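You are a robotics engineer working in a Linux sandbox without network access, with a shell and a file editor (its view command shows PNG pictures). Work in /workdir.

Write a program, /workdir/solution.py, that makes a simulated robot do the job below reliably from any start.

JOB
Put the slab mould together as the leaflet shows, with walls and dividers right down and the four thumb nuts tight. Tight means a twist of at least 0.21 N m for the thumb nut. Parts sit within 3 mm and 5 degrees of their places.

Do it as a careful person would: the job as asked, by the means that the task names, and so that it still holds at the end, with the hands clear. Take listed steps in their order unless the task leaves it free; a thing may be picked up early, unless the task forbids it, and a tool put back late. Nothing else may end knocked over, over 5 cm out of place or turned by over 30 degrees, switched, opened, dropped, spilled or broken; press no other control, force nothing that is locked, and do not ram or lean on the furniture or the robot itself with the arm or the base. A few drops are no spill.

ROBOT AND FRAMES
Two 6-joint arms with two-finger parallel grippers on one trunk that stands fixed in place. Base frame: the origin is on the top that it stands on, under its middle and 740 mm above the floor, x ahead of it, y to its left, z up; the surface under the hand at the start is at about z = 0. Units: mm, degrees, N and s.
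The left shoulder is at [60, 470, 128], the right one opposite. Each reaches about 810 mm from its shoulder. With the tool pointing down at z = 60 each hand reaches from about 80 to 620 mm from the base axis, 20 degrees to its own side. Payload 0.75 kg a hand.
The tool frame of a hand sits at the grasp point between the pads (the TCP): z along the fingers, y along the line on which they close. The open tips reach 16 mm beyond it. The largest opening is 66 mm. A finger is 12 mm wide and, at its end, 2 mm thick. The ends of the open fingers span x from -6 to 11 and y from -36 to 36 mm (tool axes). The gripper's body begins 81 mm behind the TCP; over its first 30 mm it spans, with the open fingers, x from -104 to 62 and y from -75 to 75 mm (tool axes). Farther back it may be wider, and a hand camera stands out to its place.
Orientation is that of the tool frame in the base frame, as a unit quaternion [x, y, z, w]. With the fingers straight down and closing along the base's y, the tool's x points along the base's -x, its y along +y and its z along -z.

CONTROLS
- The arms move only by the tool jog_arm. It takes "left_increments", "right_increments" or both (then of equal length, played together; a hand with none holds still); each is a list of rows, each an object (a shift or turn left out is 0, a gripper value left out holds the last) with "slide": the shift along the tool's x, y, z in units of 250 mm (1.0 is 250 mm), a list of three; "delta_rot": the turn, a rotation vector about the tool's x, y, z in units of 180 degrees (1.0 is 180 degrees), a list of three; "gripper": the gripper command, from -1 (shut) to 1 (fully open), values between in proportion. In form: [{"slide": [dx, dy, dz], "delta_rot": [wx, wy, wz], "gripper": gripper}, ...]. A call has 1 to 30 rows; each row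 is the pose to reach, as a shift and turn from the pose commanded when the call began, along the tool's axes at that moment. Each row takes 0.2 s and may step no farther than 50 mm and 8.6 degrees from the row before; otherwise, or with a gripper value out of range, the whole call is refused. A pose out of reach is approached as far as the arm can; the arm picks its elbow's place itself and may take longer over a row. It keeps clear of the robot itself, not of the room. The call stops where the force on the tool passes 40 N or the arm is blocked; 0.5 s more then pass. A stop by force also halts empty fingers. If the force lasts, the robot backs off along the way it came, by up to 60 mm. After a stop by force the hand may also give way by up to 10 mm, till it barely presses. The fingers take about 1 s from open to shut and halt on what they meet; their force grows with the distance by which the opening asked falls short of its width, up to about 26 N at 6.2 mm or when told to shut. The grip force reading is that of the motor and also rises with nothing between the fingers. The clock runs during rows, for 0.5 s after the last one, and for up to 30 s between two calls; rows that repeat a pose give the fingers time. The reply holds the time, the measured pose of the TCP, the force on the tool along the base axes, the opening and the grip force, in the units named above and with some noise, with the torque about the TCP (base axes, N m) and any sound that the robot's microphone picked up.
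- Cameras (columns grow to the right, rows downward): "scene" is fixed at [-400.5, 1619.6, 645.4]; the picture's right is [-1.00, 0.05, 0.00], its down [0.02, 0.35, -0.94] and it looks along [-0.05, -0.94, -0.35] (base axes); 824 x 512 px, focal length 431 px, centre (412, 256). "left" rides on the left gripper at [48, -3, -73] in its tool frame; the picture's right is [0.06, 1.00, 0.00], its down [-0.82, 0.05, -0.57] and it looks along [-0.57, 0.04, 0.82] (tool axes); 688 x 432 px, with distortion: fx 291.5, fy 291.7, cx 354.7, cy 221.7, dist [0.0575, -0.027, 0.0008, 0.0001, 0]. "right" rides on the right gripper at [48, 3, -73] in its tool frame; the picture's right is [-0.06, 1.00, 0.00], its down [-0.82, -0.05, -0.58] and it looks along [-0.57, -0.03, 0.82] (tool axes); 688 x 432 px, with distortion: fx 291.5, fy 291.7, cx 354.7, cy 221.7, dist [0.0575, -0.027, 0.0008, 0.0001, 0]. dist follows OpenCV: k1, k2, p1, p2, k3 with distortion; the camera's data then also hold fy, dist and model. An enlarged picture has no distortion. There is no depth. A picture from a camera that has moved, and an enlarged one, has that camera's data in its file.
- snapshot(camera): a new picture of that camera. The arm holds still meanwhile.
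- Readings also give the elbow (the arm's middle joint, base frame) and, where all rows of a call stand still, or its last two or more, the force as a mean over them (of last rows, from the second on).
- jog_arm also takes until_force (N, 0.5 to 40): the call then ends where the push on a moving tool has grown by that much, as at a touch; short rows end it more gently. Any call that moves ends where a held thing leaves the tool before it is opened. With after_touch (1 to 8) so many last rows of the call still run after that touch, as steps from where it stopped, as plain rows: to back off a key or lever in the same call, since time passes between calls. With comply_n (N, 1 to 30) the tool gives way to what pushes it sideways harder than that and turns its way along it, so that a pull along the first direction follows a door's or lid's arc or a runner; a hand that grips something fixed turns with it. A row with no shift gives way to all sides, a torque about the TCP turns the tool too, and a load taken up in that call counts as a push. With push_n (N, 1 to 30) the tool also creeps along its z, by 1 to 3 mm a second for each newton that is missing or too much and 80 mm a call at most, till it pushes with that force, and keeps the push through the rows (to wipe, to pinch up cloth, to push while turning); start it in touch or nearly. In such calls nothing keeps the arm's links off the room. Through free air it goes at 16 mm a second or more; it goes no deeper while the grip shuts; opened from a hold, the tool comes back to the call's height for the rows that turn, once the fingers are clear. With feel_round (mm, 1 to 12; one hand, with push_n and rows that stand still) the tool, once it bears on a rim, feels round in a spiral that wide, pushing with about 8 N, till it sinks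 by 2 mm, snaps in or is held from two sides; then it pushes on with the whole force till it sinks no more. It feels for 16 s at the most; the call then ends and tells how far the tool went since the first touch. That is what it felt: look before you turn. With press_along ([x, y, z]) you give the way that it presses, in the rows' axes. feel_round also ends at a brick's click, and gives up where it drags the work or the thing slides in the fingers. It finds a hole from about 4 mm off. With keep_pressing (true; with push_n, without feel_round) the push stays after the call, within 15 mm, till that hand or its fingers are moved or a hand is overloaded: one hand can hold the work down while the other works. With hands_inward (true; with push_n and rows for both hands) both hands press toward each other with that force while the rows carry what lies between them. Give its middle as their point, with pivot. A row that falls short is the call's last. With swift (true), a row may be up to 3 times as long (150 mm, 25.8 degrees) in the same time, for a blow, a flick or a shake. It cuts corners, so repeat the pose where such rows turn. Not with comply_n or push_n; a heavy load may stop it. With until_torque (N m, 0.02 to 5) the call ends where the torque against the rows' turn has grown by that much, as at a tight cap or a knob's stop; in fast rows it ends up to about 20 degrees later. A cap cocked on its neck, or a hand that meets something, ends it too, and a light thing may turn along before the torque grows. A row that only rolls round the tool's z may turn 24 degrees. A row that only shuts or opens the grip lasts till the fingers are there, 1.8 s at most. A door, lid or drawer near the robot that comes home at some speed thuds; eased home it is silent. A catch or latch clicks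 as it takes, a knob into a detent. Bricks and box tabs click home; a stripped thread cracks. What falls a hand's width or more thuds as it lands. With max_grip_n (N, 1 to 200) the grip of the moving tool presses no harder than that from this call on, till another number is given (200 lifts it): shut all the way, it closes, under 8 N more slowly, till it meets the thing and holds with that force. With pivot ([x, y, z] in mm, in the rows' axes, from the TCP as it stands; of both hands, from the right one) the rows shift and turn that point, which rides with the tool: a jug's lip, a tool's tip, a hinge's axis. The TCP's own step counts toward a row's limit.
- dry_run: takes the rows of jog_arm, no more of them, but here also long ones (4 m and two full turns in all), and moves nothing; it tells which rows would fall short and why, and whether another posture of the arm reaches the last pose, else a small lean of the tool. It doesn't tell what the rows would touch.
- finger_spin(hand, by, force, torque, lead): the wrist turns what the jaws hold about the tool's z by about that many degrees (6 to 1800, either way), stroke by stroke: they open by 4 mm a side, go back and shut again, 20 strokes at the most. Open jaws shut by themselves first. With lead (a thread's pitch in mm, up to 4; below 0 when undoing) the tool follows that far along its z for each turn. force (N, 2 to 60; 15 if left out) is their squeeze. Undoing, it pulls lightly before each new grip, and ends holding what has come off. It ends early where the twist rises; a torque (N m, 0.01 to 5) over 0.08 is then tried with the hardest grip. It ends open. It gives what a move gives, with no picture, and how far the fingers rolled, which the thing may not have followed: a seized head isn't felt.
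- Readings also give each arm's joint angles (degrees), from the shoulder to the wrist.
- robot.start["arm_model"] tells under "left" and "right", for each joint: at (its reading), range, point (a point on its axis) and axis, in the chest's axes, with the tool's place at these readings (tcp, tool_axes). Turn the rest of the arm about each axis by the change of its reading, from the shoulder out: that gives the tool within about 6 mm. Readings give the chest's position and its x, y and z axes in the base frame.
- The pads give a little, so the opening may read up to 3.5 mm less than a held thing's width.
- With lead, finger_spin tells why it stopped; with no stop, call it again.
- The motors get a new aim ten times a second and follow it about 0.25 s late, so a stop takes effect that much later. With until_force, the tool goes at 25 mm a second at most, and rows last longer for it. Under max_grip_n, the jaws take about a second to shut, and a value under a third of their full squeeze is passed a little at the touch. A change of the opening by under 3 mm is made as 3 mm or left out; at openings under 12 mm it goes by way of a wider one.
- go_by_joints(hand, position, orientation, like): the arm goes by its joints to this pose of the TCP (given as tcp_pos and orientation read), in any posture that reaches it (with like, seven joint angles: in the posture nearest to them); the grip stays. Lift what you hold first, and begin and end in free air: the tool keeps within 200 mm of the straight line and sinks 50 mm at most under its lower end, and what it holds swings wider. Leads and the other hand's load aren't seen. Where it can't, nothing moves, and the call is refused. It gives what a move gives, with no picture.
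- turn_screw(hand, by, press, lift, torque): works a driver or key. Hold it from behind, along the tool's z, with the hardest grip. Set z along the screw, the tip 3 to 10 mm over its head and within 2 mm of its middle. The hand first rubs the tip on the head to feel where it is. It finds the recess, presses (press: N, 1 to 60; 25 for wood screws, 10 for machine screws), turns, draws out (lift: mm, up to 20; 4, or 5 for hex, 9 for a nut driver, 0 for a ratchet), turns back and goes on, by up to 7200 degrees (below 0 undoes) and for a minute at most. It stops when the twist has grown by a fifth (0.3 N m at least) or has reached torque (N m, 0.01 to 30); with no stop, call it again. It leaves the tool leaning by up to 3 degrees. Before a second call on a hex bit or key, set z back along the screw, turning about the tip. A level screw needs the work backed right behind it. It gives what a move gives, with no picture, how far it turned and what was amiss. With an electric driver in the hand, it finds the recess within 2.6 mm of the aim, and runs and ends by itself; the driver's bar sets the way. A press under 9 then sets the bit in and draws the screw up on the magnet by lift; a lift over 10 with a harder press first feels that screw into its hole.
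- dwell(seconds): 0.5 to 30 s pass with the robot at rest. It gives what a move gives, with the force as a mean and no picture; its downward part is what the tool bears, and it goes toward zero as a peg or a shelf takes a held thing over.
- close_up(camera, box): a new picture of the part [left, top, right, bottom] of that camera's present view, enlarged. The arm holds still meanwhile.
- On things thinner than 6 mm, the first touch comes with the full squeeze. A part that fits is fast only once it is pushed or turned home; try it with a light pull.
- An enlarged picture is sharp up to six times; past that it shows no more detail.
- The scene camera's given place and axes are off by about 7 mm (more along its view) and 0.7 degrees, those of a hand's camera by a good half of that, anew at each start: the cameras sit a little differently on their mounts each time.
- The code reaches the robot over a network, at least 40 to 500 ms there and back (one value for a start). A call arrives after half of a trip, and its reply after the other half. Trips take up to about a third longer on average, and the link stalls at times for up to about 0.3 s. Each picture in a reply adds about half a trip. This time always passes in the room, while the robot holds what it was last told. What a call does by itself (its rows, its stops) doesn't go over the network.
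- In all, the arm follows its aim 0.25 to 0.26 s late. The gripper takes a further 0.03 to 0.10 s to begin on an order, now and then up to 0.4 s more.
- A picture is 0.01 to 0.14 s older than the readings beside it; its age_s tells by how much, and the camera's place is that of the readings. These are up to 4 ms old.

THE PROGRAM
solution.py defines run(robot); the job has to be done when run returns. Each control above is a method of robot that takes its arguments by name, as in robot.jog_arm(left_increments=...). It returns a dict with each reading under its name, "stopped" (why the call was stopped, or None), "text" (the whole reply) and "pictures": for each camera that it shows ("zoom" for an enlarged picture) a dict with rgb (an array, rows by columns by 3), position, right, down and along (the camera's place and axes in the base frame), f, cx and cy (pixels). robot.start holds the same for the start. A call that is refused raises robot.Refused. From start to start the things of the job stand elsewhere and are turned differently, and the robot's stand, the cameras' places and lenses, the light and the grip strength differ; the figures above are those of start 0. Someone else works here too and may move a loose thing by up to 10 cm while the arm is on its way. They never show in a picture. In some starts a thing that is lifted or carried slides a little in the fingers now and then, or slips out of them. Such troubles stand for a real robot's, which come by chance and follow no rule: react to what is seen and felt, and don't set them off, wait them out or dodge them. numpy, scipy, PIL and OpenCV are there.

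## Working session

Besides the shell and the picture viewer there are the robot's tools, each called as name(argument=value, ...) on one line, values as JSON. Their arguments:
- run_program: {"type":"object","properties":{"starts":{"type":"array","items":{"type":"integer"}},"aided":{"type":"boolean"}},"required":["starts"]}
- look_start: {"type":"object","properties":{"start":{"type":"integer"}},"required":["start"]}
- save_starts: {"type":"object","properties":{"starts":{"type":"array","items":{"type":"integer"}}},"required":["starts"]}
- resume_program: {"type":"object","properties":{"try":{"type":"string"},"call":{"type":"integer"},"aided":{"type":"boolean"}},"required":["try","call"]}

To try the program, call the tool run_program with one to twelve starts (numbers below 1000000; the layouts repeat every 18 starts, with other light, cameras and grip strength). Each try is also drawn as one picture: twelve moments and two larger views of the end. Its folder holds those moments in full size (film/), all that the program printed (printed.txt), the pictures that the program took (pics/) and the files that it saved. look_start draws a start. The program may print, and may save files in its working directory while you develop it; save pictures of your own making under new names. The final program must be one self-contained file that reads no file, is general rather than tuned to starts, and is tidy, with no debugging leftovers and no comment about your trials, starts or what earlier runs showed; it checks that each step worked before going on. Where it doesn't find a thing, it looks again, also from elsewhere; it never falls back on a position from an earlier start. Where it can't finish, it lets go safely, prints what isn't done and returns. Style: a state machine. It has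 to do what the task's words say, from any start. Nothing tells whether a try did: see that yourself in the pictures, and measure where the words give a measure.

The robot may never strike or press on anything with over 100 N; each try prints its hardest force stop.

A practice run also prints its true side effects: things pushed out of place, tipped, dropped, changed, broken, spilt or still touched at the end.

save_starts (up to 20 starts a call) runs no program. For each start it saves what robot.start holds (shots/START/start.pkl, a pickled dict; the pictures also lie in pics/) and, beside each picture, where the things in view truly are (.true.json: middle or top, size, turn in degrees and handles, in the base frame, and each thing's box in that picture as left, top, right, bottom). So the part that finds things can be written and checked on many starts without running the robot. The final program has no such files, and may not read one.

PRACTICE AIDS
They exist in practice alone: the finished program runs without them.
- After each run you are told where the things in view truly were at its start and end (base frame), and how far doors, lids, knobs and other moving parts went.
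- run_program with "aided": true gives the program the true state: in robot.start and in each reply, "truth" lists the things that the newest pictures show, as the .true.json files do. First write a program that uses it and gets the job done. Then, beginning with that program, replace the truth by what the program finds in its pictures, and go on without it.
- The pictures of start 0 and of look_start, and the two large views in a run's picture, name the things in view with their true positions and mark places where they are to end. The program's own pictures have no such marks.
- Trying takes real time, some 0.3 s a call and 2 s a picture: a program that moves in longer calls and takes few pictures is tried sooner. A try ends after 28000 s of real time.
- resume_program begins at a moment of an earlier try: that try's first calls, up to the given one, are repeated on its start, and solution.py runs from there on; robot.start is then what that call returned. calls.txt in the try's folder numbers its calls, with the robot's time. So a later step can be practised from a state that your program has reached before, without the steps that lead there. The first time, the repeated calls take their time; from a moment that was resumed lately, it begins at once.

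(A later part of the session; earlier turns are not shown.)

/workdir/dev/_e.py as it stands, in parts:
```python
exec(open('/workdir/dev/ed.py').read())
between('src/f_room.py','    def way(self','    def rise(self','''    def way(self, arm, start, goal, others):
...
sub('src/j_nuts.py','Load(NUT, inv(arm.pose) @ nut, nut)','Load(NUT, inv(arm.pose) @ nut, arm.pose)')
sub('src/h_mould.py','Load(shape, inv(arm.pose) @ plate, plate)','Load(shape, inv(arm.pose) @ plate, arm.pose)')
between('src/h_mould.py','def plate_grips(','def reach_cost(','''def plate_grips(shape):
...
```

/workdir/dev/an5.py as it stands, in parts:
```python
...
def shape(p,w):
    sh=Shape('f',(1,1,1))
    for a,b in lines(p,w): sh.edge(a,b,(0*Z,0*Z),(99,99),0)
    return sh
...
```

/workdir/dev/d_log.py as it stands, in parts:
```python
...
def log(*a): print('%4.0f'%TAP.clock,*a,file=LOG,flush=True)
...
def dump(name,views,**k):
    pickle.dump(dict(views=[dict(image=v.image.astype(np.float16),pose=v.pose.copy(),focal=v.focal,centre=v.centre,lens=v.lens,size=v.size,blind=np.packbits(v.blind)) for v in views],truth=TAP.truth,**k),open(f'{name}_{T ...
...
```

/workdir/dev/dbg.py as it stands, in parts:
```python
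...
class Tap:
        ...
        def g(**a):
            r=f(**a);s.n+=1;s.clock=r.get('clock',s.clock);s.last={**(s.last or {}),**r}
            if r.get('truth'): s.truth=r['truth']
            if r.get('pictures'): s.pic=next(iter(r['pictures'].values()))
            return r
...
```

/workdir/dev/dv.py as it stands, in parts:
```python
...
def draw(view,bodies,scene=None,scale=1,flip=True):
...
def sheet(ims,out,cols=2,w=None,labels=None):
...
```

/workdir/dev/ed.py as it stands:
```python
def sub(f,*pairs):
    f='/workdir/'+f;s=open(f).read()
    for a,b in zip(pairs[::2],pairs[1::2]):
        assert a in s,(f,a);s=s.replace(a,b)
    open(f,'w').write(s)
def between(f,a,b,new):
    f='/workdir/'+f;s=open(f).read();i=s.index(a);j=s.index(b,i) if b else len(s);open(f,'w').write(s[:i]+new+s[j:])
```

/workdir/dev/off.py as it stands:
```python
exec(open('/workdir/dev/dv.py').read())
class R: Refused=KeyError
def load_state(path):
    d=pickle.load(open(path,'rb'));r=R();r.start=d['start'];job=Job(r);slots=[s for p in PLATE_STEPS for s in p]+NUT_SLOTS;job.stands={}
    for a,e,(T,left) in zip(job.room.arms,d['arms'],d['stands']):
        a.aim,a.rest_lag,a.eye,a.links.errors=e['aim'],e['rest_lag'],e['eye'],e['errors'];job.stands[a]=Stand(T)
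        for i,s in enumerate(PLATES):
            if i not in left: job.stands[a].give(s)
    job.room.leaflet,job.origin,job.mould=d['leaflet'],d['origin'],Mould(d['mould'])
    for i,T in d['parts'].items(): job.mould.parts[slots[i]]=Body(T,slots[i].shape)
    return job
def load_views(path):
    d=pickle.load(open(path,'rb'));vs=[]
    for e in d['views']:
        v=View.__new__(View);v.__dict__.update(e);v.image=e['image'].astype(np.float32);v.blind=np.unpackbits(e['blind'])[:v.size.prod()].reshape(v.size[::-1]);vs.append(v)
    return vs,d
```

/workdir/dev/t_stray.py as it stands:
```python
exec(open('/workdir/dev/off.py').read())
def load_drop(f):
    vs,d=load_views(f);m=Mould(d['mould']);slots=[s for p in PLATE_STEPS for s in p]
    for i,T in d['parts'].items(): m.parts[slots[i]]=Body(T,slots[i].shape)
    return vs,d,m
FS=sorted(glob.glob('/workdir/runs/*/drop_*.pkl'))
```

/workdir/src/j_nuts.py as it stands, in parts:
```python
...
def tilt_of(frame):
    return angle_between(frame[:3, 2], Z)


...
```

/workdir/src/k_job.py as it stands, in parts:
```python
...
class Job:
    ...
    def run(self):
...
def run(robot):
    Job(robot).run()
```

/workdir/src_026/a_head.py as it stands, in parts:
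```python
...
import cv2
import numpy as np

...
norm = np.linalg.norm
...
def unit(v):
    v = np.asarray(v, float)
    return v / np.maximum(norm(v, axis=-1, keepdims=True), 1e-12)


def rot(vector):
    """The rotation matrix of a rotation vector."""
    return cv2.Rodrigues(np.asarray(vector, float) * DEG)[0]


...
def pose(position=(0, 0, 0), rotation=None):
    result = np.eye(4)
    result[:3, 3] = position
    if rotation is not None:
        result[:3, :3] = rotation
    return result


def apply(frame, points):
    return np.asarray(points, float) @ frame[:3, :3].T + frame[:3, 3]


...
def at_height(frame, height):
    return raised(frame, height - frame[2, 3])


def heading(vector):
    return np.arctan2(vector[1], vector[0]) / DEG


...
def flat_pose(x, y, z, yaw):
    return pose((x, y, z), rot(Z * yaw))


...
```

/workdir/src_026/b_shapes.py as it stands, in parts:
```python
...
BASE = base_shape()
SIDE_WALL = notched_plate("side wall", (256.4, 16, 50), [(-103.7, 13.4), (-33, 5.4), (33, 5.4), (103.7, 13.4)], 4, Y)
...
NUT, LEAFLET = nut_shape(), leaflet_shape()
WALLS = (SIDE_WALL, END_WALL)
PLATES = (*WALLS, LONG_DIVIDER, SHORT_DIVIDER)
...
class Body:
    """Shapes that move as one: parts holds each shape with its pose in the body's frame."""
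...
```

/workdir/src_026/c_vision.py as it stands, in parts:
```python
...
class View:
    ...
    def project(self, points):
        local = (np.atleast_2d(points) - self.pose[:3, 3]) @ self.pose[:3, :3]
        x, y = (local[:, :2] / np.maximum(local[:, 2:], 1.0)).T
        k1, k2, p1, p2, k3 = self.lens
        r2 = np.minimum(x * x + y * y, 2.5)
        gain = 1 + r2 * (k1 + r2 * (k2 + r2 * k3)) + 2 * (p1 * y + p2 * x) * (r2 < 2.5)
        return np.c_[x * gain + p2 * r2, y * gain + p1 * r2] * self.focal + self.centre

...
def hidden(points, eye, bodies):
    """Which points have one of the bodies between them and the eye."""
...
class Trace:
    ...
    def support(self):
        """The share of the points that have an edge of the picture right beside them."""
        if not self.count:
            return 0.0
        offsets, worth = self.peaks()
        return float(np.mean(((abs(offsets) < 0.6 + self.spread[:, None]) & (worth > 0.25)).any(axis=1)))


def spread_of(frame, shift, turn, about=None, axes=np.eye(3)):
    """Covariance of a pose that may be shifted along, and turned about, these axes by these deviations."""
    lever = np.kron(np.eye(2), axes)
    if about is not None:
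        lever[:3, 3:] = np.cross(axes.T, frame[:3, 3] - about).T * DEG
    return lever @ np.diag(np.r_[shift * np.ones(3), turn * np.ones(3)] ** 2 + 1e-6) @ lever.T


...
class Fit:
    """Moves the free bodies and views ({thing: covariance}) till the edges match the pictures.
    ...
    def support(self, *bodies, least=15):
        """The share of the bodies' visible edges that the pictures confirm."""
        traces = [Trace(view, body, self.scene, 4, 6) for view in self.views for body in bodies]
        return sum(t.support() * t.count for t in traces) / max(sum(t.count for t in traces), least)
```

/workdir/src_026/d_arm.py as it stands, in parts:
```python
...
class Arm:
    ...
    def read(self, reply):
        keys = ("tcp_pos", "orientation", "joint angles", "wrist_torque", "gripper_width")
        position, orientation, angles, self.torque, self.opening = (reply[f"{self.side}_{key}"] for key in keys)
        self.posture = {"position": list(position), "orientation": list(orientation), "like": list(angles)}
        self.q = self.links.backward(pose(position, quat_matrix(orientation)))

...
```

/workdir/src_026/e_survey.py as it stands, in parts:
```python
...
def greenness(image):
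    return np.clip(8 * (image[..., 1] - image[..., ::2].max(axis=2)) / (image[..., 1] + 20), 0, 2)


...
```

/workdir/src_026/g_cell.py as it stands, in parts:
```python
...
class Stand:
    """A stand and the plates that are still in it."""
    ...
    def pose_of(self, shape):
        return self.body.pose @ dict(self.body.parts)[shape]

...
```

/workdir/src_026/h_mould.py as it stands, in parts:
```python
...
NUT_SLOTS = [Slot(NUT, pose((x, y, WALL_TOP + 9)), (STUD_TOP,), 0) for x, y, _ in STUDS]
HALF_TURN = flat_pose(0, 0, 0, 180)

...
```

View /workdir/v/a.jpg

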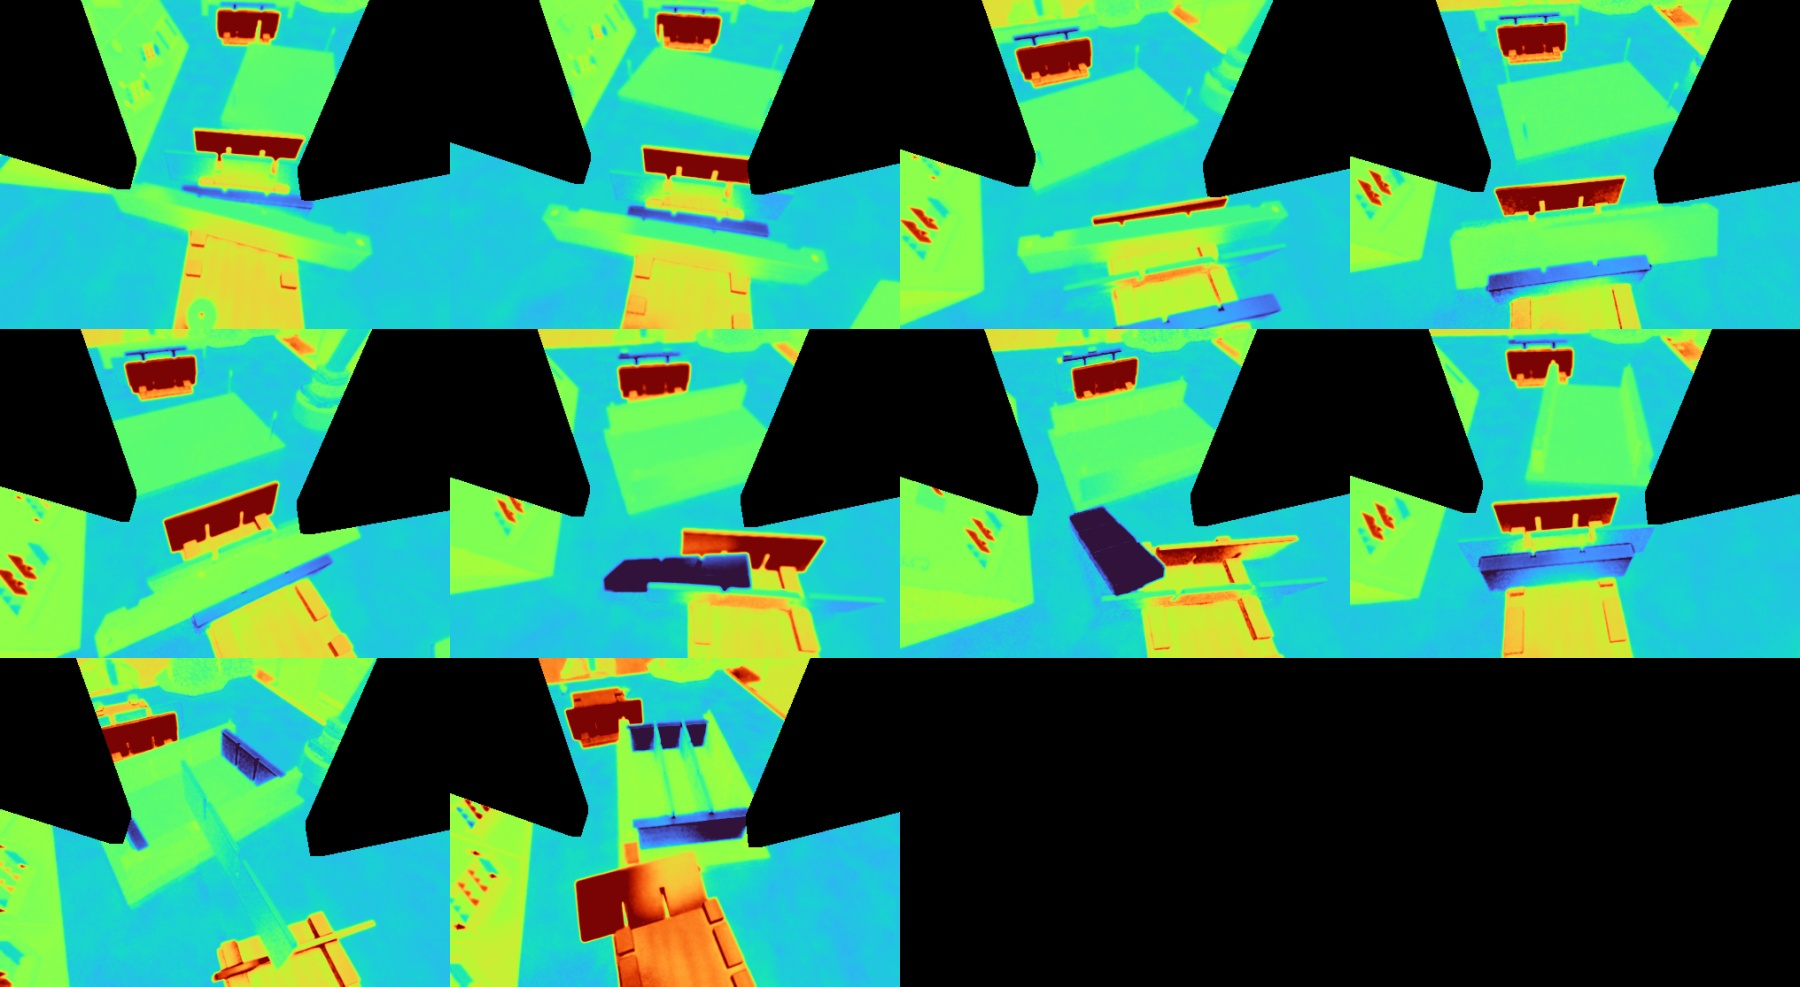

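```bash
cd /workdir && cat > src/hh_stray.py <<'E'


# ---------------------------------------------------------------------------- plates that have strayed

def colour_evidence(views, known):
    """Per view and plate, a map: 1 for its colour, -1 for the table or the stand, 0 where it may be hidden.

    Where one of the known solids (each given by its corners) is in the picture, no colour counts for a plate.
    """
    warmths = [np.log((view.image[..., 0] + 8) / (view.image[..., 2] + 8)) for view in views]
    table = np.percentile(np.concatenate([warmth[view.blind == 0] for view, warmth in zip(views, warmths)]), 20)
    for view, warmth in zip(views, warmths):
        green = np.interp(greenness(view.image), (0.7, 1.2), (0, 1))
        pale, blue, orange = (np.interp(warmth - table, steps, values) * (1 - green) for steps, values in (
            ((0.13, 0.2, 0.5, 0.7), (0, 1, 1, 0)), ((-0.22, -0.1), (1, 0)), ((1.0, 1.25), (0, 1))))
        shown = (view.blind == 0) * np.interp(view.image.max(axis=2), (20, 45), (0, 1))
        ground, free = 1 - (pale + blue + green + orange), np.ones_like(view.blind)
        for corners in known:
            cv2.fillConvexPoly(free, cv2.convexHull(view.project(corners).astype(np.int32)), 0)
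        maps = [((own * free - ground - 0.15 * (1 - ground - own)) * shown) for own in (pale, blue, green, orange)]
        yield {shape: cv2.GaussianBlur(np.float32(m), (0, 0), 1.5) for shape, m in zip(PLATES, maps)}


def plate_guesses(views, evidence, shape, near):
    """Poses at which a plate would cover most of its colour, from swarms that start upright, leaning and flat."""
    random, half = np.random.default_rng(0), shape.size / 2
    faces = [(1, 9, 3), (2, 9, 1), (0, 1, 2)]
    marks = np.vstack([np.insert(list(itertools.product(*((np.arange(n) * 2 + 1) / n - 1 for n in counts))), axis, 0, 1)
                       for axis, *counts in faces]) * half
    normals = np.vstack([np.tile(np.eye(3)[axis], (a * b, 1)) for axis, a, b in faces])
    areas = np.concatenate([np.full(a * b, shape.size.prod() / shape.size[axis] / a / b) for axis, a, b in faces])

    def cover(swarm):
        axes = Rotation.from_euler("xyz", swarm[:, 3:], degrees=True).as_matrix()
        total = -200 * np.maximum(abs(axes[:, 2]) @ half - swarm[:, 2], 0)
        for view, maps in zip(views, evidence):
            facing = np.einsum("ni,nij->nj", unit(view.pose[:3, 3] - swarm[:, :3]), axes) @ normals.T
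            points = swarm[:, None, :3] + (marks + np.sign(facing)[..., None] * normals * half) @ axes.transpose(0, 2, 1)
            pixels = view.project(points.reshape(-1, 3)).reshape(len(swarm), -1, 2).astype(np.float32)
            total += (cv2.remap(maps[shape], pixels, None, cv2.INTER_LINEAR) * abs(facing)) @ areas
        return total

    for roll, yaw in itertools.product((0, 45, -45, 90), (12, 45)):
        best = np.array([[*near[:2, 3], 45, roll, 0, heading(near[:3, 0])]])
        scatter = np.array([50, 50, 25, 20, 15, yaw])
        for scale in (1, *np.geomspace(0.4, 0.02, 12)):
            swarm = np.resize(best, (1500 if scale == 1 else 300, 6))
            swarm[len(best):] += random.normal(size=swarm[len(best):].shape) * scatter * scale
            scores = cover(swarm)
            best = swarm[np.argsort(-scores)[:15]]
        yield scores.max(), pose(best[0, :3], Rotation.from_euler("xyz", best[0, 3:], degrees=True).as_matrix())
E
sed -i 's/^import numpy as np$/import numpy as np\nfrom scipy.spatial.transform import Rotation/' src/a_head.py
cat > /tmp/t4.py <<'E'
exec(open('/workdir/dev/t_stray.py').read())
ims=[];lab=[]
for f in FS:
    vs,d,m=load_drop(f);vs=vs[:3];sh=SH[d['shape']]
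    known=[apply(m.pose@b.pose,b.parts[0][0].corners(3)+(Z*10 if b is m.base else 0)) for b in m.bodies]+[apply(d['leaflet'],[(x,y,z) for y in(-215,215) for x,z in((-5,0),(193,270),(200,0))])]
    t=time.time();ev=list(colour_evidence(vs,known));g=sorted(plate_guesses(vs,ev,sh,d['last']),key=first,reverse=True);t=time.time()-t
    tr=min((o for o in d['truth'] if o['name']==sh.name),key=lambda o:norm(o['centre']-d['last'][:3,3]))
    print(f[18:32],sh.name,'%.1fs'%t,tr.get('tilt'),[('%.0f'%s,'%.0f'%norm(T[:3,3]-tr['centre']),'%.0f'%tilt_of(T)) for s,T in g])
    ims.append(draw(vs[0],[Body(g[0][1],sh)])[60:,90:-90]);lab.append(f[18:32])
sheet(ims,'v/a.jpg',5,400,lab)
E
python3 /tmp/t4.py
```

```text
start5001/drop side wall 0.5s 0 [('19056', '4', '8'), ('19020', '4', '8'), ('19001', '3', '7'), ('18847', '6', '5'), ('18624', '7', '5'), ('15146', '18', '67'), ('14443', '15', '95'), ('14151', '12', '60')]
start5001/drop side wall 0.6s 0 [('19485', '88', '84'), ('19484', '89', '96'), ('19451', '88', '96'), ('19397', '88', '95'), ('19349', '91', '96'), ('18710', '86', '75'), ('17400', '68', '11'), ('17221', '64', '38')]
start5003/drop side wall 0.7s 0 [('17440', '8', '1'), ('17423', '7', '2'), ('17123', '6', '5'), ('17088', '2', '6'), ('16374', '11', '2'), ('16359', '10', '11'), ('15217', '14', '47'), ('14147', '11', '77')]
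start5003/drop side wall 0.6s 0 [('20168', '4', '6'), ('20069', '6', '5'), ('20036', '6', '4'), ('19999', '5', '4'), ('19494', '4', '6'), ('17120', '32', '8'), ('15874', '23', '89'), ('15008', '9', '150')]
start5006/drop side wall 0.7s 0 [('14071', '5', '8'), ('14058', '5', '8'), ('13967', '6', '9'), ('13839', '7', '10'), ('13372', '5', '9'), ('12732', '8', '31'), ('11919', '7', '144'), ('11584', '16', '114')]
start5006/drop side wall 0.7s 42 [('29074', '6', '73'), ('29012', '11', '43'), ('28893', '8', '76'), ('28838', '6', '111'), ('28803', '12', '44'), ('28608', '12', '113'), ('28592', '9', '99'), ('28408', '16', '85')]
start5008/drop side wall 0.5s 37 [('26076', '2', '41'), ('25996', '3', '41'), ('25877', '3', '40'), ('25839', '14', '97'), ('25801', '16', '92'), ('25678', '9', '64'), ('25675', '9', '116'), ('25472', '20', '74')]
start5008/drop side wall 0.7s 0 [('21021', '3', '8'), ('20923', '3', '8'), ('20851', '4', '8'), ('20818', '5', '9'), ('20430', '4', '6'), ('20402', '4', '6'), ('18247', '27', '90'), ('17851', '14', '55')]
start5011/drop side wall 0.7s 42 [('25637', '8', '44'), ('25592', '7', '44'), ('25567', '7', '45'), ('24726', '15', '73'), ('24274', '28', '55'), ('24223', '16', '66'), ('23365', '36', '91'), ('23159', '18', '68')]
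start5011/drop side wall 0.8s 90 [('29099', '8', '75'), ('29068', '7', '73'), ('29067', '8', '74'), ('29055', '6', '105'), ('29051', '8', '70'), ('29004', '9', '69'), ('28786', '9', '63'), ('27942', '16', '80')]
start6002/drop end wall 0.8s 48 [('15442', '16', '54'), ('15411', '6', '102'), ('15406', '6', '80'), ('15372', '6', '82'), ('15203', '6', '61'), ('15190', '6', '61'), ('15089', '5', '59'), ('14889', '10', '100')]
start6002/drop end wall 0.9s 90 [('8719', '5', '89'), ('8713', '5', '89'), ('8700', '6', '86'), ('8569', '5', '89'), ('8435', '4', '93'), ('8158', '12', '90'), ('7664', '17', '88'), ('4143', '33', '48')]
start6005/drop end wall 0.8s 100 [('16542', '7', '74'), ('16529', '6', '71'), ('16500', '8', '103'), ('16461', '8', '97'), ('16421', '10', '98'), ('16302', '6', '64'), ('16194', '14', '89'), ('15779', '12', '61')]
start6005/drop end wall 0.7s 0 [('7494', '8', '7'), ('7482', '8', '6'), ('7420', '7', '7'), ('7372', '8', '6'), ('7351', '8', '10'), ('7333', '9', '7'), ('5671', '28', '122'), ('5585', '15', '92')]
start6009/drop end wall 0.7s 0 [('5872', '7', '3'), ('5872', '8', '2'), ('5866', '7', '3'), ('5856', '7', '3'), ('5794', '7', '3'), ('5690', '6', '6'), ('4263', '12', '21'), ('3548', '13', '71')]
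start6009/drop end wall 0.7s 0 [('6524', '8', '21'), ('6500', '8', '19'), ('6380', '8', '20'), ('6205', '6', '12'), ('6200', '7', '14'), ('6192', '5', '13'), ('4980', '28', '42'), ('4966', '26', '42')]
start7004/drop long divider 0.6s 1 [('6976', '48', '3'), ('6916', '48', '2'), ('6913', '4', '2'), ('6909', '4', '2'), ('6908', '3', '1'), ('6751', '47', '1'), ('5201', '26', '162'), ('988', '26', '105')]
start7004/drop long divider 0.6s 63 [('26955', '9', '78'), ('26888', '11', '82'), ('26879', '10', '81'), ('26847', '10', '82'), ('26842', '11', '97'), ('26786', '12', '93'), ('26476', '8', '104'), ('22634', '11', '63')]
start8007/drop short divider 0.9s 68 [('6499', '14', '90'), ('6488', '13', '91'), ('6454', '13', '91'), ('5262', '14', '99'), ('5254', '14', '85'), ('4606', '16', '45'), ('4187', '17', '41'), ('3861', '11', '67')]
start8007/drop short divider 0.9s 90 [('1719', '25', '17'), ('1683', '47', '31'), ('1672', '35', '17'), ('1626', '45', '22'), ('1573', '46', '24'), ('1359', '63', '28'), ('968', '106', '24'), ('723', '67', '16')]
```

View /workdir/v/a.jpg

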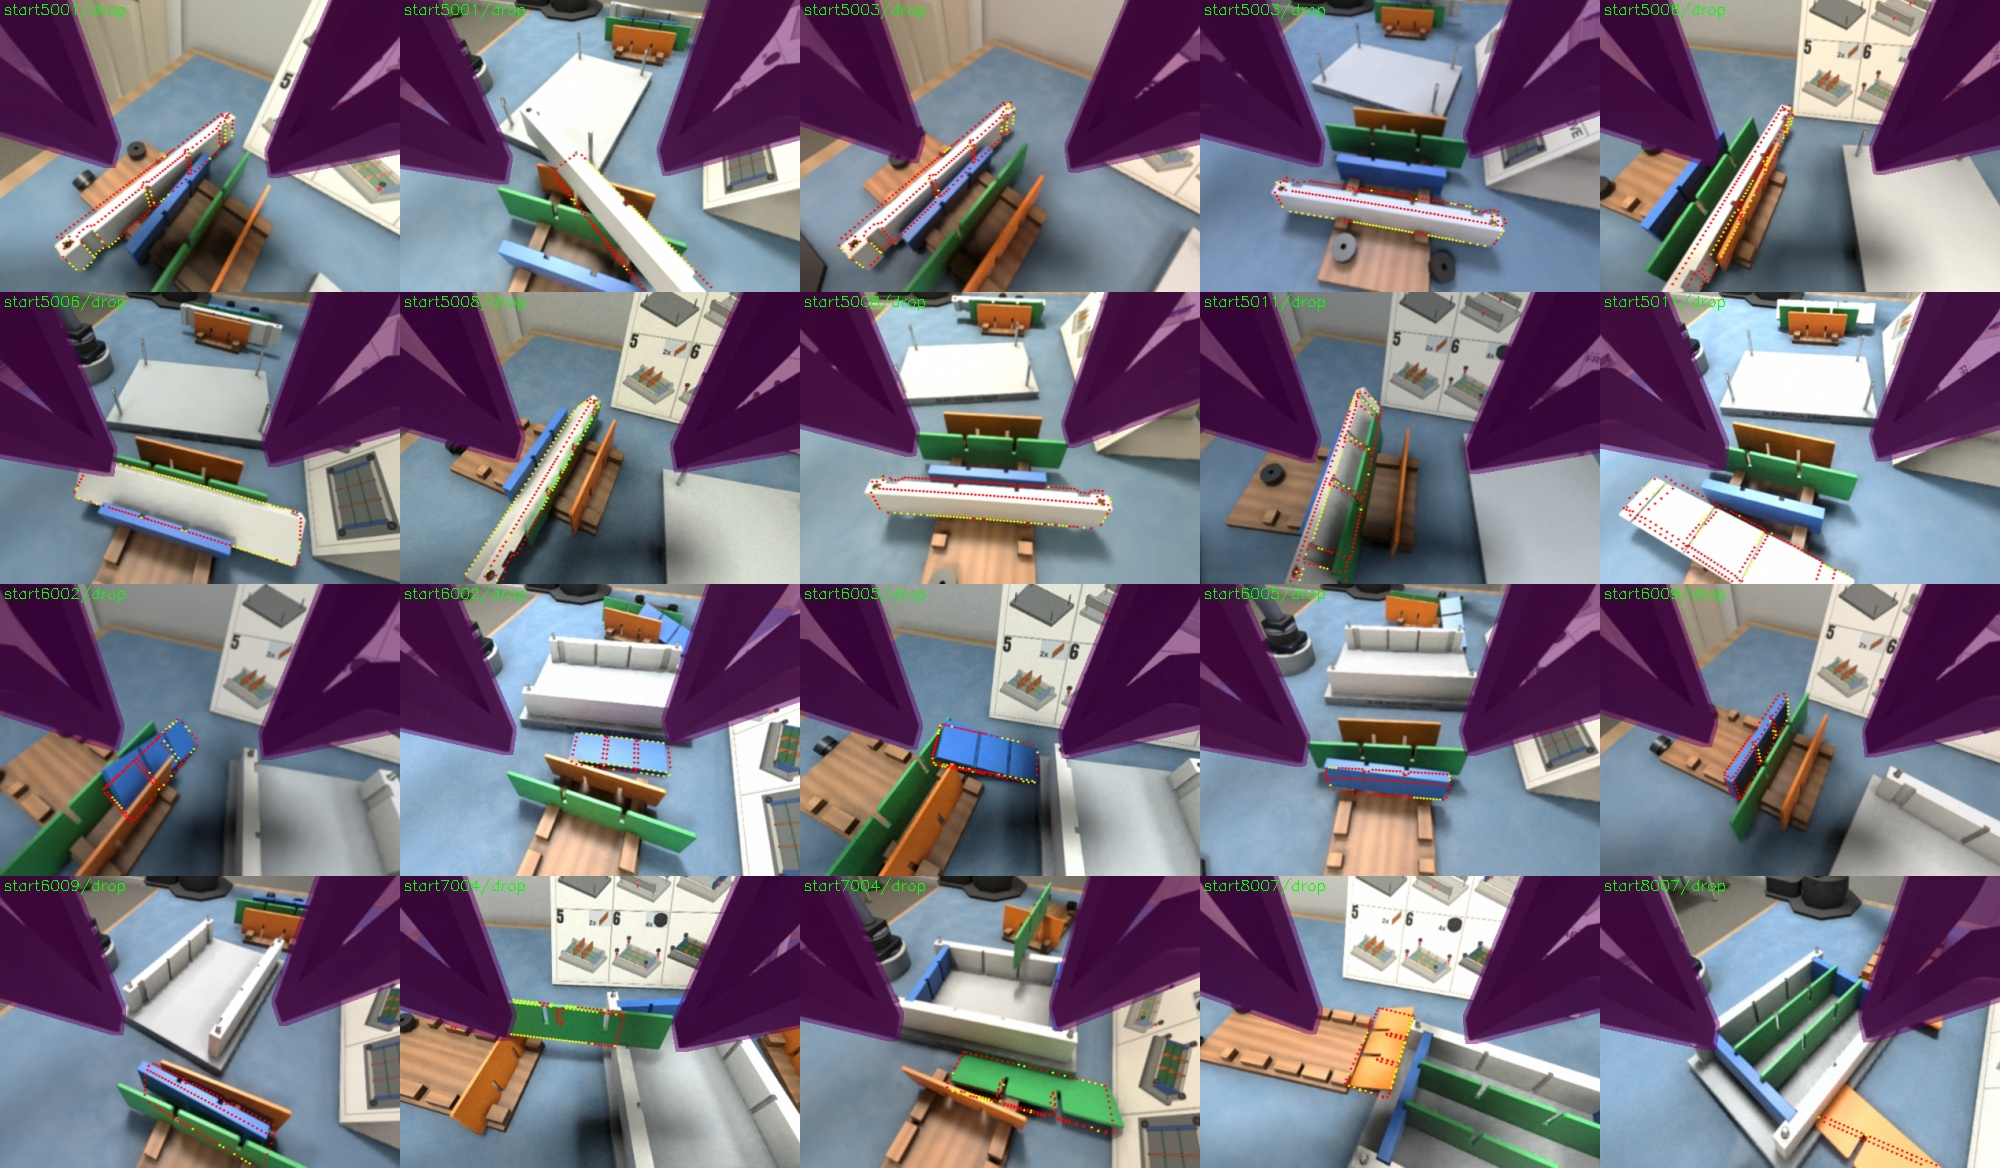

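```bash
cd /workdir && cat > src/hh_stray.py <<'E'


# ---------------------------------------------------------------------------- finding plates that have strayed

def colour_evidence(views, shape, lookalikes):
    """A map for each view: 1 for a plate's colour, -1 for the table or the stand, 0 where the plate may be hidden.

    The lookalikes are known solids of the same colour, each given by its corners.
    """
    warmths = [np.log((view.image[..., 0] + 8) / (view.image[..., 2] + 8)) for view in views]
    table = np.percentile(np.concatenate([warmth[view.blind == 0] for view, warmth in zip(views, warmths)]), 20)
    for view, warmth in zip(views, warmths):
        green = np.interp(greenness(view.image), (0.7, 1.2), (0, 1))
        pale, blue, orange = (np.interp(warmth - table, steps, values) * (1 - green) for steps, values in (
            ((0.13, 0.2, 0.5, 0.7), (0, 1, 1, 0)), ((-0.22, -0.1), (1, 0)), ((1.0, 1.25), (0, 1))))
        own, ground = (pale, blue, green, orange)[PLATES.index(shape)], 1 - (pale + blue + green + orange)
        evidence = np.float32(own - ground - 0.15 * (1 - ground - own))
        for corners in lookalikes:
            cover = cv2.fillConvexPoly(0 * view.blind, cv2.convexHull(view.project(corners).astype(np.int32)), 1)
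            evidence[(cover > 0) & (evidence > 0)] = 0.05
        evidence *= (view.blind == 0) * np.interp(view.image.max(axis=2), (20, 45), (0, 1))
        yield cv2.GaussianBlur(evidence, (0, 0), 1.5)


def colour_cover(views, evidence, shape, places):
    """How much of its own colour a plate covers at each place (x, y, z, roll, swing, yaw)."""
    axes, half = Rotation.from_euler("xyz", places[:, 3:], degrees=True).as_matrix(), shape.size / 2
    total = -200 * np.maximum(abs(axes[:, 2]) @ half - places[:, 2], 0)
    for (view, colours), (axis, count) in itertools.product(zip(views, evidence), enumerate((4, 34, 21))):
        steps = (np.arange(count) + 0.5)[:, None] * (1 / count, 0.618) % 1
        facing = np.sum(unit(view.pose[:3, 3] - places[:, :3]) * axes[..., axis], axis=1)
        middles = places[:, :3] + np.sign(facing)[:, None] * half[axis] * axes[..., axis]
        points = middles[:, None] + np.insert(2 * steps - 1, axis, 0, 1) * half @ axes.transpose(0, 2, 1)
        pixels = np.float32(view.project(points.reshape(-1, 3)).reshape(len(places), -1, 2))
        area = abs(facing) * shape.size.prod() / shape.size[axis]
        total += area * cv2.remap(colours, pixels, None, cv2.INTER_LINEAR).mean(axis=1)
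    return total


def plate_guesses(views, shape, near, lookalikes):
    """Poses near a pose at which a plate covers its colour, from swarms that start upright, leaning and flat."""
    random, evidence, found = np.random.default_rng(0), list(colour_evidence(views, shape, lookalikes)), []
    for roll, yaw in itertools.product((0, 45, -45, 90), (12, 45)):
        best = np.array([[*near[:2, 3], 45, roll, 0, heading(near[:3, 0])]])
        for scale in (1, *np.geomspace(0.4, 0.02, 14)):
            swarm = np.resize(best, (2000 if scale == 1 else 300, 6))
            swarm[len(best):] += random.normal(size=swarm[len(best):].shape) * (50, 50, 25, 20, 15, yaw) * scale
            scores = colour_cover(views, evidence, shape, swarm)
            best = swarm[np.argsort(-scores)[:15]]
        found.append((scores.max(), pose(best[0, :3], Rotation.from_euler("xyz", best[0, 3:], degrees=True).as_matrix())))
    return [frame for _, frame in sorted(found, key=first, reverse=True)]


def match_plate(views, plate, guesses, blockers):
    """Fits a plate to the edges from each guess, either way round, and keeps the best; gives its support."""
    matches, shape = [], plate.parts[0][0]
    flip = HALF_TURN if shape in WALLS else pose(rotation=rot(X * 180))
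    for guess, turn in itertools.product(guesses, (np.eye(4), flip)):
        plate.pose = guess @ turn
        for shift, roll, reach in ((6, 12, 20), (2, 4, 8)):
            spread = spread_of(plate.pose, shift, (roll, roll / 4, roll / 4), axes=plate.pose[:3, :3])
            fit = Fit(views, [plate], {plate: spread}, blockers).run(reach)
        matches.append((fit.support(plate, least=40 * len(views)), plate.pose))
    support, plate.pose = max(matches, key=first)
    if shape in WALLS and plate.pose[2, 2] < 0:
        plate.pose = plate.pose @ pose(rotation=rot(Y * 180))
    return support
E
cat > /tmp/t4.py <<'E'
exec(open('/workdir/dev/t_stray.py').read())
ims=[];lab=[];NV=int(sys.argv[1]);OUT={}
for f in FS:
    vs,d,m=load_drop(f);vs=vs[:NV];sh=SH[d['shape']];t=time.time()
    st=Stand(d['stand']);shapes=[sh]+[SH[n] for n in d['left']]
    placed=[Body(m.pose@b.pose,b.parts[0][0]) for b in m.bodies]
    G={}
    for s in shapes:
        known=[apply(b.pose,b.parts[0][0].corners(3)+(Z*10 if b is placed[0] else 0)) for b in placed if b.parts[0][0] is s or b is placed[0] and s is SIDE_WALL]+[apply(d['leaflet'],[(x,y,z) for y in(-215,215) for x,z in((-5,0),(193,270),(200,0))])]
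        G[s]=plate_guesses(vs,s,d['last'] if s is sh else st.pose_of(s),known)+[st.pose_of(s)]
    B={s:Body(G[s][0],s) for s in shapes};out=[]
    for s in shapes[::-1]:
        sup=match_plate(vs,B[s],G[s],placed+[b for b in B.values() if b is not B[s]]);T=B[s].pose
        tr=min((o for o in d['truth'] if o['name']==s.name),key=lambda o:norm(o['centre']-T[:3,3]))
        out.append('%s s%.2f d%.0f t%.0f/%s'%(s.name[:5],sup,norm(T[:3,3]-tr['centre']),tilt_of(T),tr.get('tilt')))
    print(f[18:27],'%.0fs'%(time.time()-t),' | '.join(out[::-1]),flush=True);OUT[f]={s.name:b.pose for s,b in B.items()}
    ims.append(draw(vs[0],list(B.values()))[60:,90:-90]);lab.append(f[18:32])
sheet(ims,'v/a.jpg',5,400,lab);pickle.dump(OUT,open('dev/found.pkl','wb'))
E
python3 /tmp/t4.py 3
```

```text
start5001 14s side  s0.94 d5 t0/0 | end w s0.74 d4 t0/0 | long  s0.85 d4 t0/0 | short s0.95 d4 t0/0
start5001 13s side  s0.51 d93 t82/0 | end w s0.91 d3 t0/0 | long  s0.68 d3 t3/3 | short s0.58 d3 t3/3
start5003 13s side  s0.86 d3 t0/0 | end w s0.85 d4 t2/7 | long  s0.86 d2 t0/0 | short s0.89 d3 t0/0
start5003 12s side  s0.91 d3 t0/0 | end w s0.84 d3 t0/0 | long  s0.86 d3 t0/0 | short s0.84 d3 t1/0
start5006 12s side  s0.93 d3 t0/0 | end w s0.88 d3 t1/0 | long  s0.92 d3 t8/8 | short s0.90 d3 t8/8
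start5006 12s side  s0.69 d6 t59/42 | end w s0.90 d3 t8/7 | long  s0.92 d6 t166/8 | short s0.89 d4 t0/0
start5008 10s side  s0.86 d2 t36/37 | end w s0.92 d1 t1/0 | long  s0.90 d6 t161/8 | short s0.87 d2 t0/0
start5008 14s side  s0.93 d2 t0/0 | end w s0.89 d2 t0/0 | long  s0.89 d2 t0/0 | short s0.92 d2 t1/0
start5011 11s side  s0.82 d6 t33/42 | end w s0.46 d12 t19/7 | long  s0.86 d7 t7/8 | short s0.86 d5 t4/4
start5011 10s side  s0.91 d7 t90/90 | end w s0.84 d7 t0/0 | long  s0.91 d6 t0/0 | short s0.95 d6 t0/0
start6002 7s end w s0.88 d6 t49/48 | long  s0.89 d5 t8/8 | short s0.87 d5 t7/8
start6002 11s end w s0.88 d7 t89/90 | long  s0.89 d9 t0/0 | short s0.92 d9 t8/8
start6005 11s end w s0.86 d2 t80/100 | long  s0.89 d2 t8/8 | short s0.90 d1 t8/8
start6005 9s end w s0.96 d2 t0/0 | long  s0.92 d3 t0/0 | short s0.89 d2 t0/0
start6009 6s end w s0.93 d5 t1/0 | long  s0.88 d4 t1/0 | short s0.88 d4 t0/0
start6009 8s end w s0.90 d3 t1/0 | long  s0.85 d2 t0/0 | short s0.88 d2 t0/0
start7004 7s long  s0.95 d3 t1/1 | short s0.89 d3 t8/8
start7004 8s long  s0.87 d3 t64/63 | short s0.87 d3 t8/8
start8007 4s short s0.97 d4 t68/68
start8007 3s short s0.11 d63 t155/90
```

```bash
cd /workdir && cat > /tmp/e.py <<'E'
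exec(open('/workdir/dev/ed.py').read())
between('src/hh_stray.py','def match_plate',None,'''def match_plate(views, plate, guesses, blockers):
    """Fits a plate to the edges from each guess, either way round, and keeps the best; gives its support."""
    matches, shape = [], plate.parts[0][0]
    turn_over = HALF_TURN if shape in WALLS else turned(X * 180)
    for guess, turn in itertools.product(guesses, (np.eye(4), turn_over)):
        plate.pose = guess @ turn
        if shape in WALLS or plate.pose[2, 2] > -0.5:
            for shift, roll, reach in ((6, 12, 20), (2, 4, 8)):
                spread = spread_of(plate.pose, shift, (roll, roll / 4, roll / 4), axes=plate.pose[:3, :3])
                fit = Fit(views, [plate], {plate: spread}, blockers).run(reach)
            matches.append((fit.support(plate, least=40 * len(views)), plate.pose))
    support, plate.pose = max(matches, key=first)
    if shape in WALLS and plate.pose[2, 2] < 0:
        plate.pose = plate.pose @ turned(Y * 180)
    return support


def find_plates(views, plates, fixed, leaflet):
    """Fits each plate to the views, searching ever more widely where it does not fit; gives their supports."""
    supports = dict.fromkeys(plates, 0.0)
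    variants = [turned(X * roll) for roll in (0, 15, -15, 30, -30)] + [pose(X * along) for along in (25, -25, 50, -50)]
    for effort, plate in itertools.product(range(3), plates):
        shape, blockers = plate.parts[0][0], [body for body in (*plates, *fixed) if body is not plate]
        if supports[plate] < 0.88:
            guesses = [plate.pose @ variant for variant in variants[:1 if effort < 2 else None]]
            if effort == 1:
                alike = [body for body in fixed if body.parts[0][0] in (shape, BASE if shape is SIDE_WALL else None)]
                lookalikes = [apply(body.pose, np.vstack(body.parts[0][0].boxes[:1].swapaxes(1,2)) ) for body in []]
                lookalikes = [apply(body.pose, body.parts[0][0].rows[::9, :3]) for body in [*alike, leaflet]]
                guesses += plate_guesses(views, shape, plate.pose, lookalikes)
            supports[plate] = match_plate(views, plate, guesses, blockers)
    return list(supports.values())
''')
sub('src/hh_stray.py','''                lookalikes = [apply(body.pose, np.vstack(body.parts[0][0].boxes[:1].swapaxes(1,2)) ) for body in []]
''','')
sub('src/a_head.py','''def apply(frame, points):''','''def turned(vector):
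    return pose(rotation=rot(vector))


def apply(frame, points):''')
sub('src/h_mould.py','HALF_TURN = flat_pose(0, 0, 0, 180)','HALF_TURN = turned(Z * 180)')
E
python3 /tmp/e.py
cat > /tmp/t4.py <<'E'
exec(open('/workdir/dev/t_stray.py').read())
ims=[];lab=[];NV=int(sys.argv[1]);OUT={}
for f in FS:
    vs,d,m=load_drop(f);vs=vs[:NV];sh=SH[d['shape']];t=time.time()
    st=Stand(d['stand']);shapes=[sh]+[SH[n] for n in d['left']]
    placed=[Body(m.pose@b.pose,b.parts[0][0]) for b in m.bodies]
    B={s:Body(st.pose_of(s),s) for s in shapes};out=[];B[sh].pose=at_height(d['last'],45)
    sups=find_plates(vs,list(B.values()),placed,Body(d['leaflet'],LEAFLET))
    for s,sup in zip(shapes,sups):
        T=B[s].pose
        tr=min((o for o in d['truth'] if o['name']==s.name),key=lambda o:norm(o['centre']-T[:3,3]))
        out.append('%s s%.2f d%.0f t%.0f/%s'%(s.name[:5],sup,norm(T[:3,3]-tr['centre']),tilt_of(T),tr.get('tilt')))
    print(f[18:27],'%.0fs'%(time.time()-t),' | '.join(out),flush=True);OUT[f]={s.name:b.pose for s,b in B.items()}
    ims.append(draw(vs[0],list(B.values()))[60:,90:-90]);lab.append(f[18:32])
sheet(ims,'v/a.jpg',5,400,lab);pickle.dump(OUT,open('dev/found%d.pkl'%NV,'wb'))
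E
python3 /tmp/t4.py 3 > /tmp/o3 & python3 /tmp/t4.py 5 > /tmp/o5; wait; cat /tmp/o3; echo; cat /tmp/o5
```

```text
start5001 15s side  s0.94 d5 t0/0 | end w s0.82 d4 t0/0 | long  s0.85 d4 t0/0 | short s0.95 d4 t0/0
start5001 13s side  s0.54 d97 t83/0 | end w s0.90 d3 t0/0 | long  s0.68 d3 t3/3 | short s0.58 d3 t3/3
start5003 11s side  s0.86 d3 t0/0 | end w s0.83 d4 t1/7 | long  s0.87 d2 t0/0 | short s0.89 d3 t0/0
start5003 12s side  s0.91 d3 t0/0 | end w s0.84 d3 t0/0 | long  s0.85 d3 t0/0 | short s0.81 d3 t1/0
start5006 13s side  s0.92 d3 t0/0 | end w s0.88 d3 t1/0 | long  s0.92 d3 t8/8 | short s0.90 d3 t8/8
start5006 7s side  s0.88 d3 t42/42 | end w s0.91 d3 t8/7 | long  s0.90 d6 t13/8 | short s0.89 d4 t0/0
start5008 8s side  s0.86 d2 t36/37 | end w s0.93 d1 t1/0 | long  s0.90 d6 t19/8 | short s0.94 d3 t1/0
start5008 5s side  s0.93 d2 t0/0 | end w s0.89 d2 t0/0 | long  s0.88 d2 t0/0 | short s0.91 d2 t1/0
start5011 13s side  s0.85 d5 t34/42 | end w s0.86 d18 t45/7 | long  s0.88 d7 t7/8 | short s0.87 d5 t4/4
start5011 7s side  s0.91 d7 t90/90 | end w s0.84 d7 t0/0 | long  s0.92 d5 t0/0 | short s0.94 d6 t0/0
start6002 7s end w s0.88 d6 t49/48 | long  s0.90 d5 t8/8 | short s0.90 d5 t7/8
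start6002 2s end w s0.88 d7 t89/90 | long  s0.89 d9 t0/0 | short s0.93 d9 t8/8
start6005 11s end w s0.86 d2 t80/100 | long  s0.90 d1 t8/8 | short s0.91 d1 t8/8
start6005 3s end w s0.96 d2 t0/0 | long  s0.94 d2 t0/0 | short s0.90 d2 t0/0
start6009 6s end w s0.93 d5 t1/0 | long  s0.88 d4 t1/0 | short s0.94 d4 t0/0
start6009 9s end w s0.90 d3 t1/0 | long  s0.84 d2 t0/0 | short s0.88 d2 t0/0
start7004 4s long  s0.95 d3 t1/1 | short s0.91 d3 t8/8
start7004 6s long  s0.83 d4 t58/63 | short s0.87 d3 t8/8
start8007 2s short s0.97 d4 t68/68
start8007 2s short s0.97 d2 t91/90

start5001 18s side  s0.92 d5 t0/0 | end w s0.83 d5 t0/0 | long  s0.87 d5 t0/0 | short s0.90 d4 t0/0
start5001 18s side  s0.83 d3 t0/0 | end w s0.79 d3 t0/0 | long  s0.81 d3 t3/3 | short s0.75 d3 t3/3
start5003 26s side  s0.86 d3 t0/0 | end w s0.82 d4 t1/7 | long  s0.83 d3 t0/0 | short s0.88 d3 t0/0
start5003 18s side  s0.91 d3 t0/0 | end w s0.85 d3 t0/0 | long  s0.84 d3 t0/0 | short s0.83 d3 t0/0
start5006 26s side  s0.94 d2 t0/0 | end w s0.86 d3 t0/0 | long  s0.87 d3 t8/8 | short s0.86 d3 t8/8
start5006 17s side  s0.90 d3 t41/42 | end w s0.89 d3 t8/7 | long  s0.87 d5 t12/8 | short s0.86 d4 t0/0
start5008 21s side  s0.83 d1 t36/37 | end w s0.88 d1 t1/0 | long  s0.90 d2 t8/8 | short s0.96 d2 t0/0
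start5008 15s side  s0.93 d2 t1/0 | end w s0.88 d2 t0/0 | long  s0.91 d2 t0/0 | short s0.87 d1 t0/0
start5011 17s side  s0.69 d6 t33/42 | end w s0.79 d18 t45/7 | long  s0.69 d7 t7/8 | short s0.93 d5 t4/4
start5011 17s side  s0.88 d7 t89/90 | end w s0.84 d7 t0/0 | long  s0.77 d6 t0/0 | short s0.77 d5 t1/0
start6002 14s end w s0.91 d6 t49/48 | long  s0.91 d6 t8/8 | short s0.88 d5 t8/8
start6002 8s end w s0.86 d7 t89/90 | long  s0.89 d8 t1/0 | short s0.90 d8 t8/8
start6005 14s end w s0.90 d2 t79/100 | long  s0.90 d1 t8/8 | short s0.87 d1 t8/8
start6005 8s end w s0.94 d2 t0/0 | long  s0.90 d2 t0/0 | short s0.87 d2 t0/0
start6009 6s end w s0.90 d5 t0/0 | long  s0.88 d4 t1/0 | short s0.90 d4 t0/0
start6009 17s end w s0.88 d3 t1/0 | long  s0.84 d2 t0/0 | short s0.86 d3 t0/0
start7004 8s long  s0.94 d3 t1/1 | short s0.88 d3 t8/8
start7004 8s long  s0.86 d2 t64/63 | short s0.84 d3 t8/8
start8007 4s short s0.52 d19 t27/0
start8007 3s short s0.97 d2 t91/90
```

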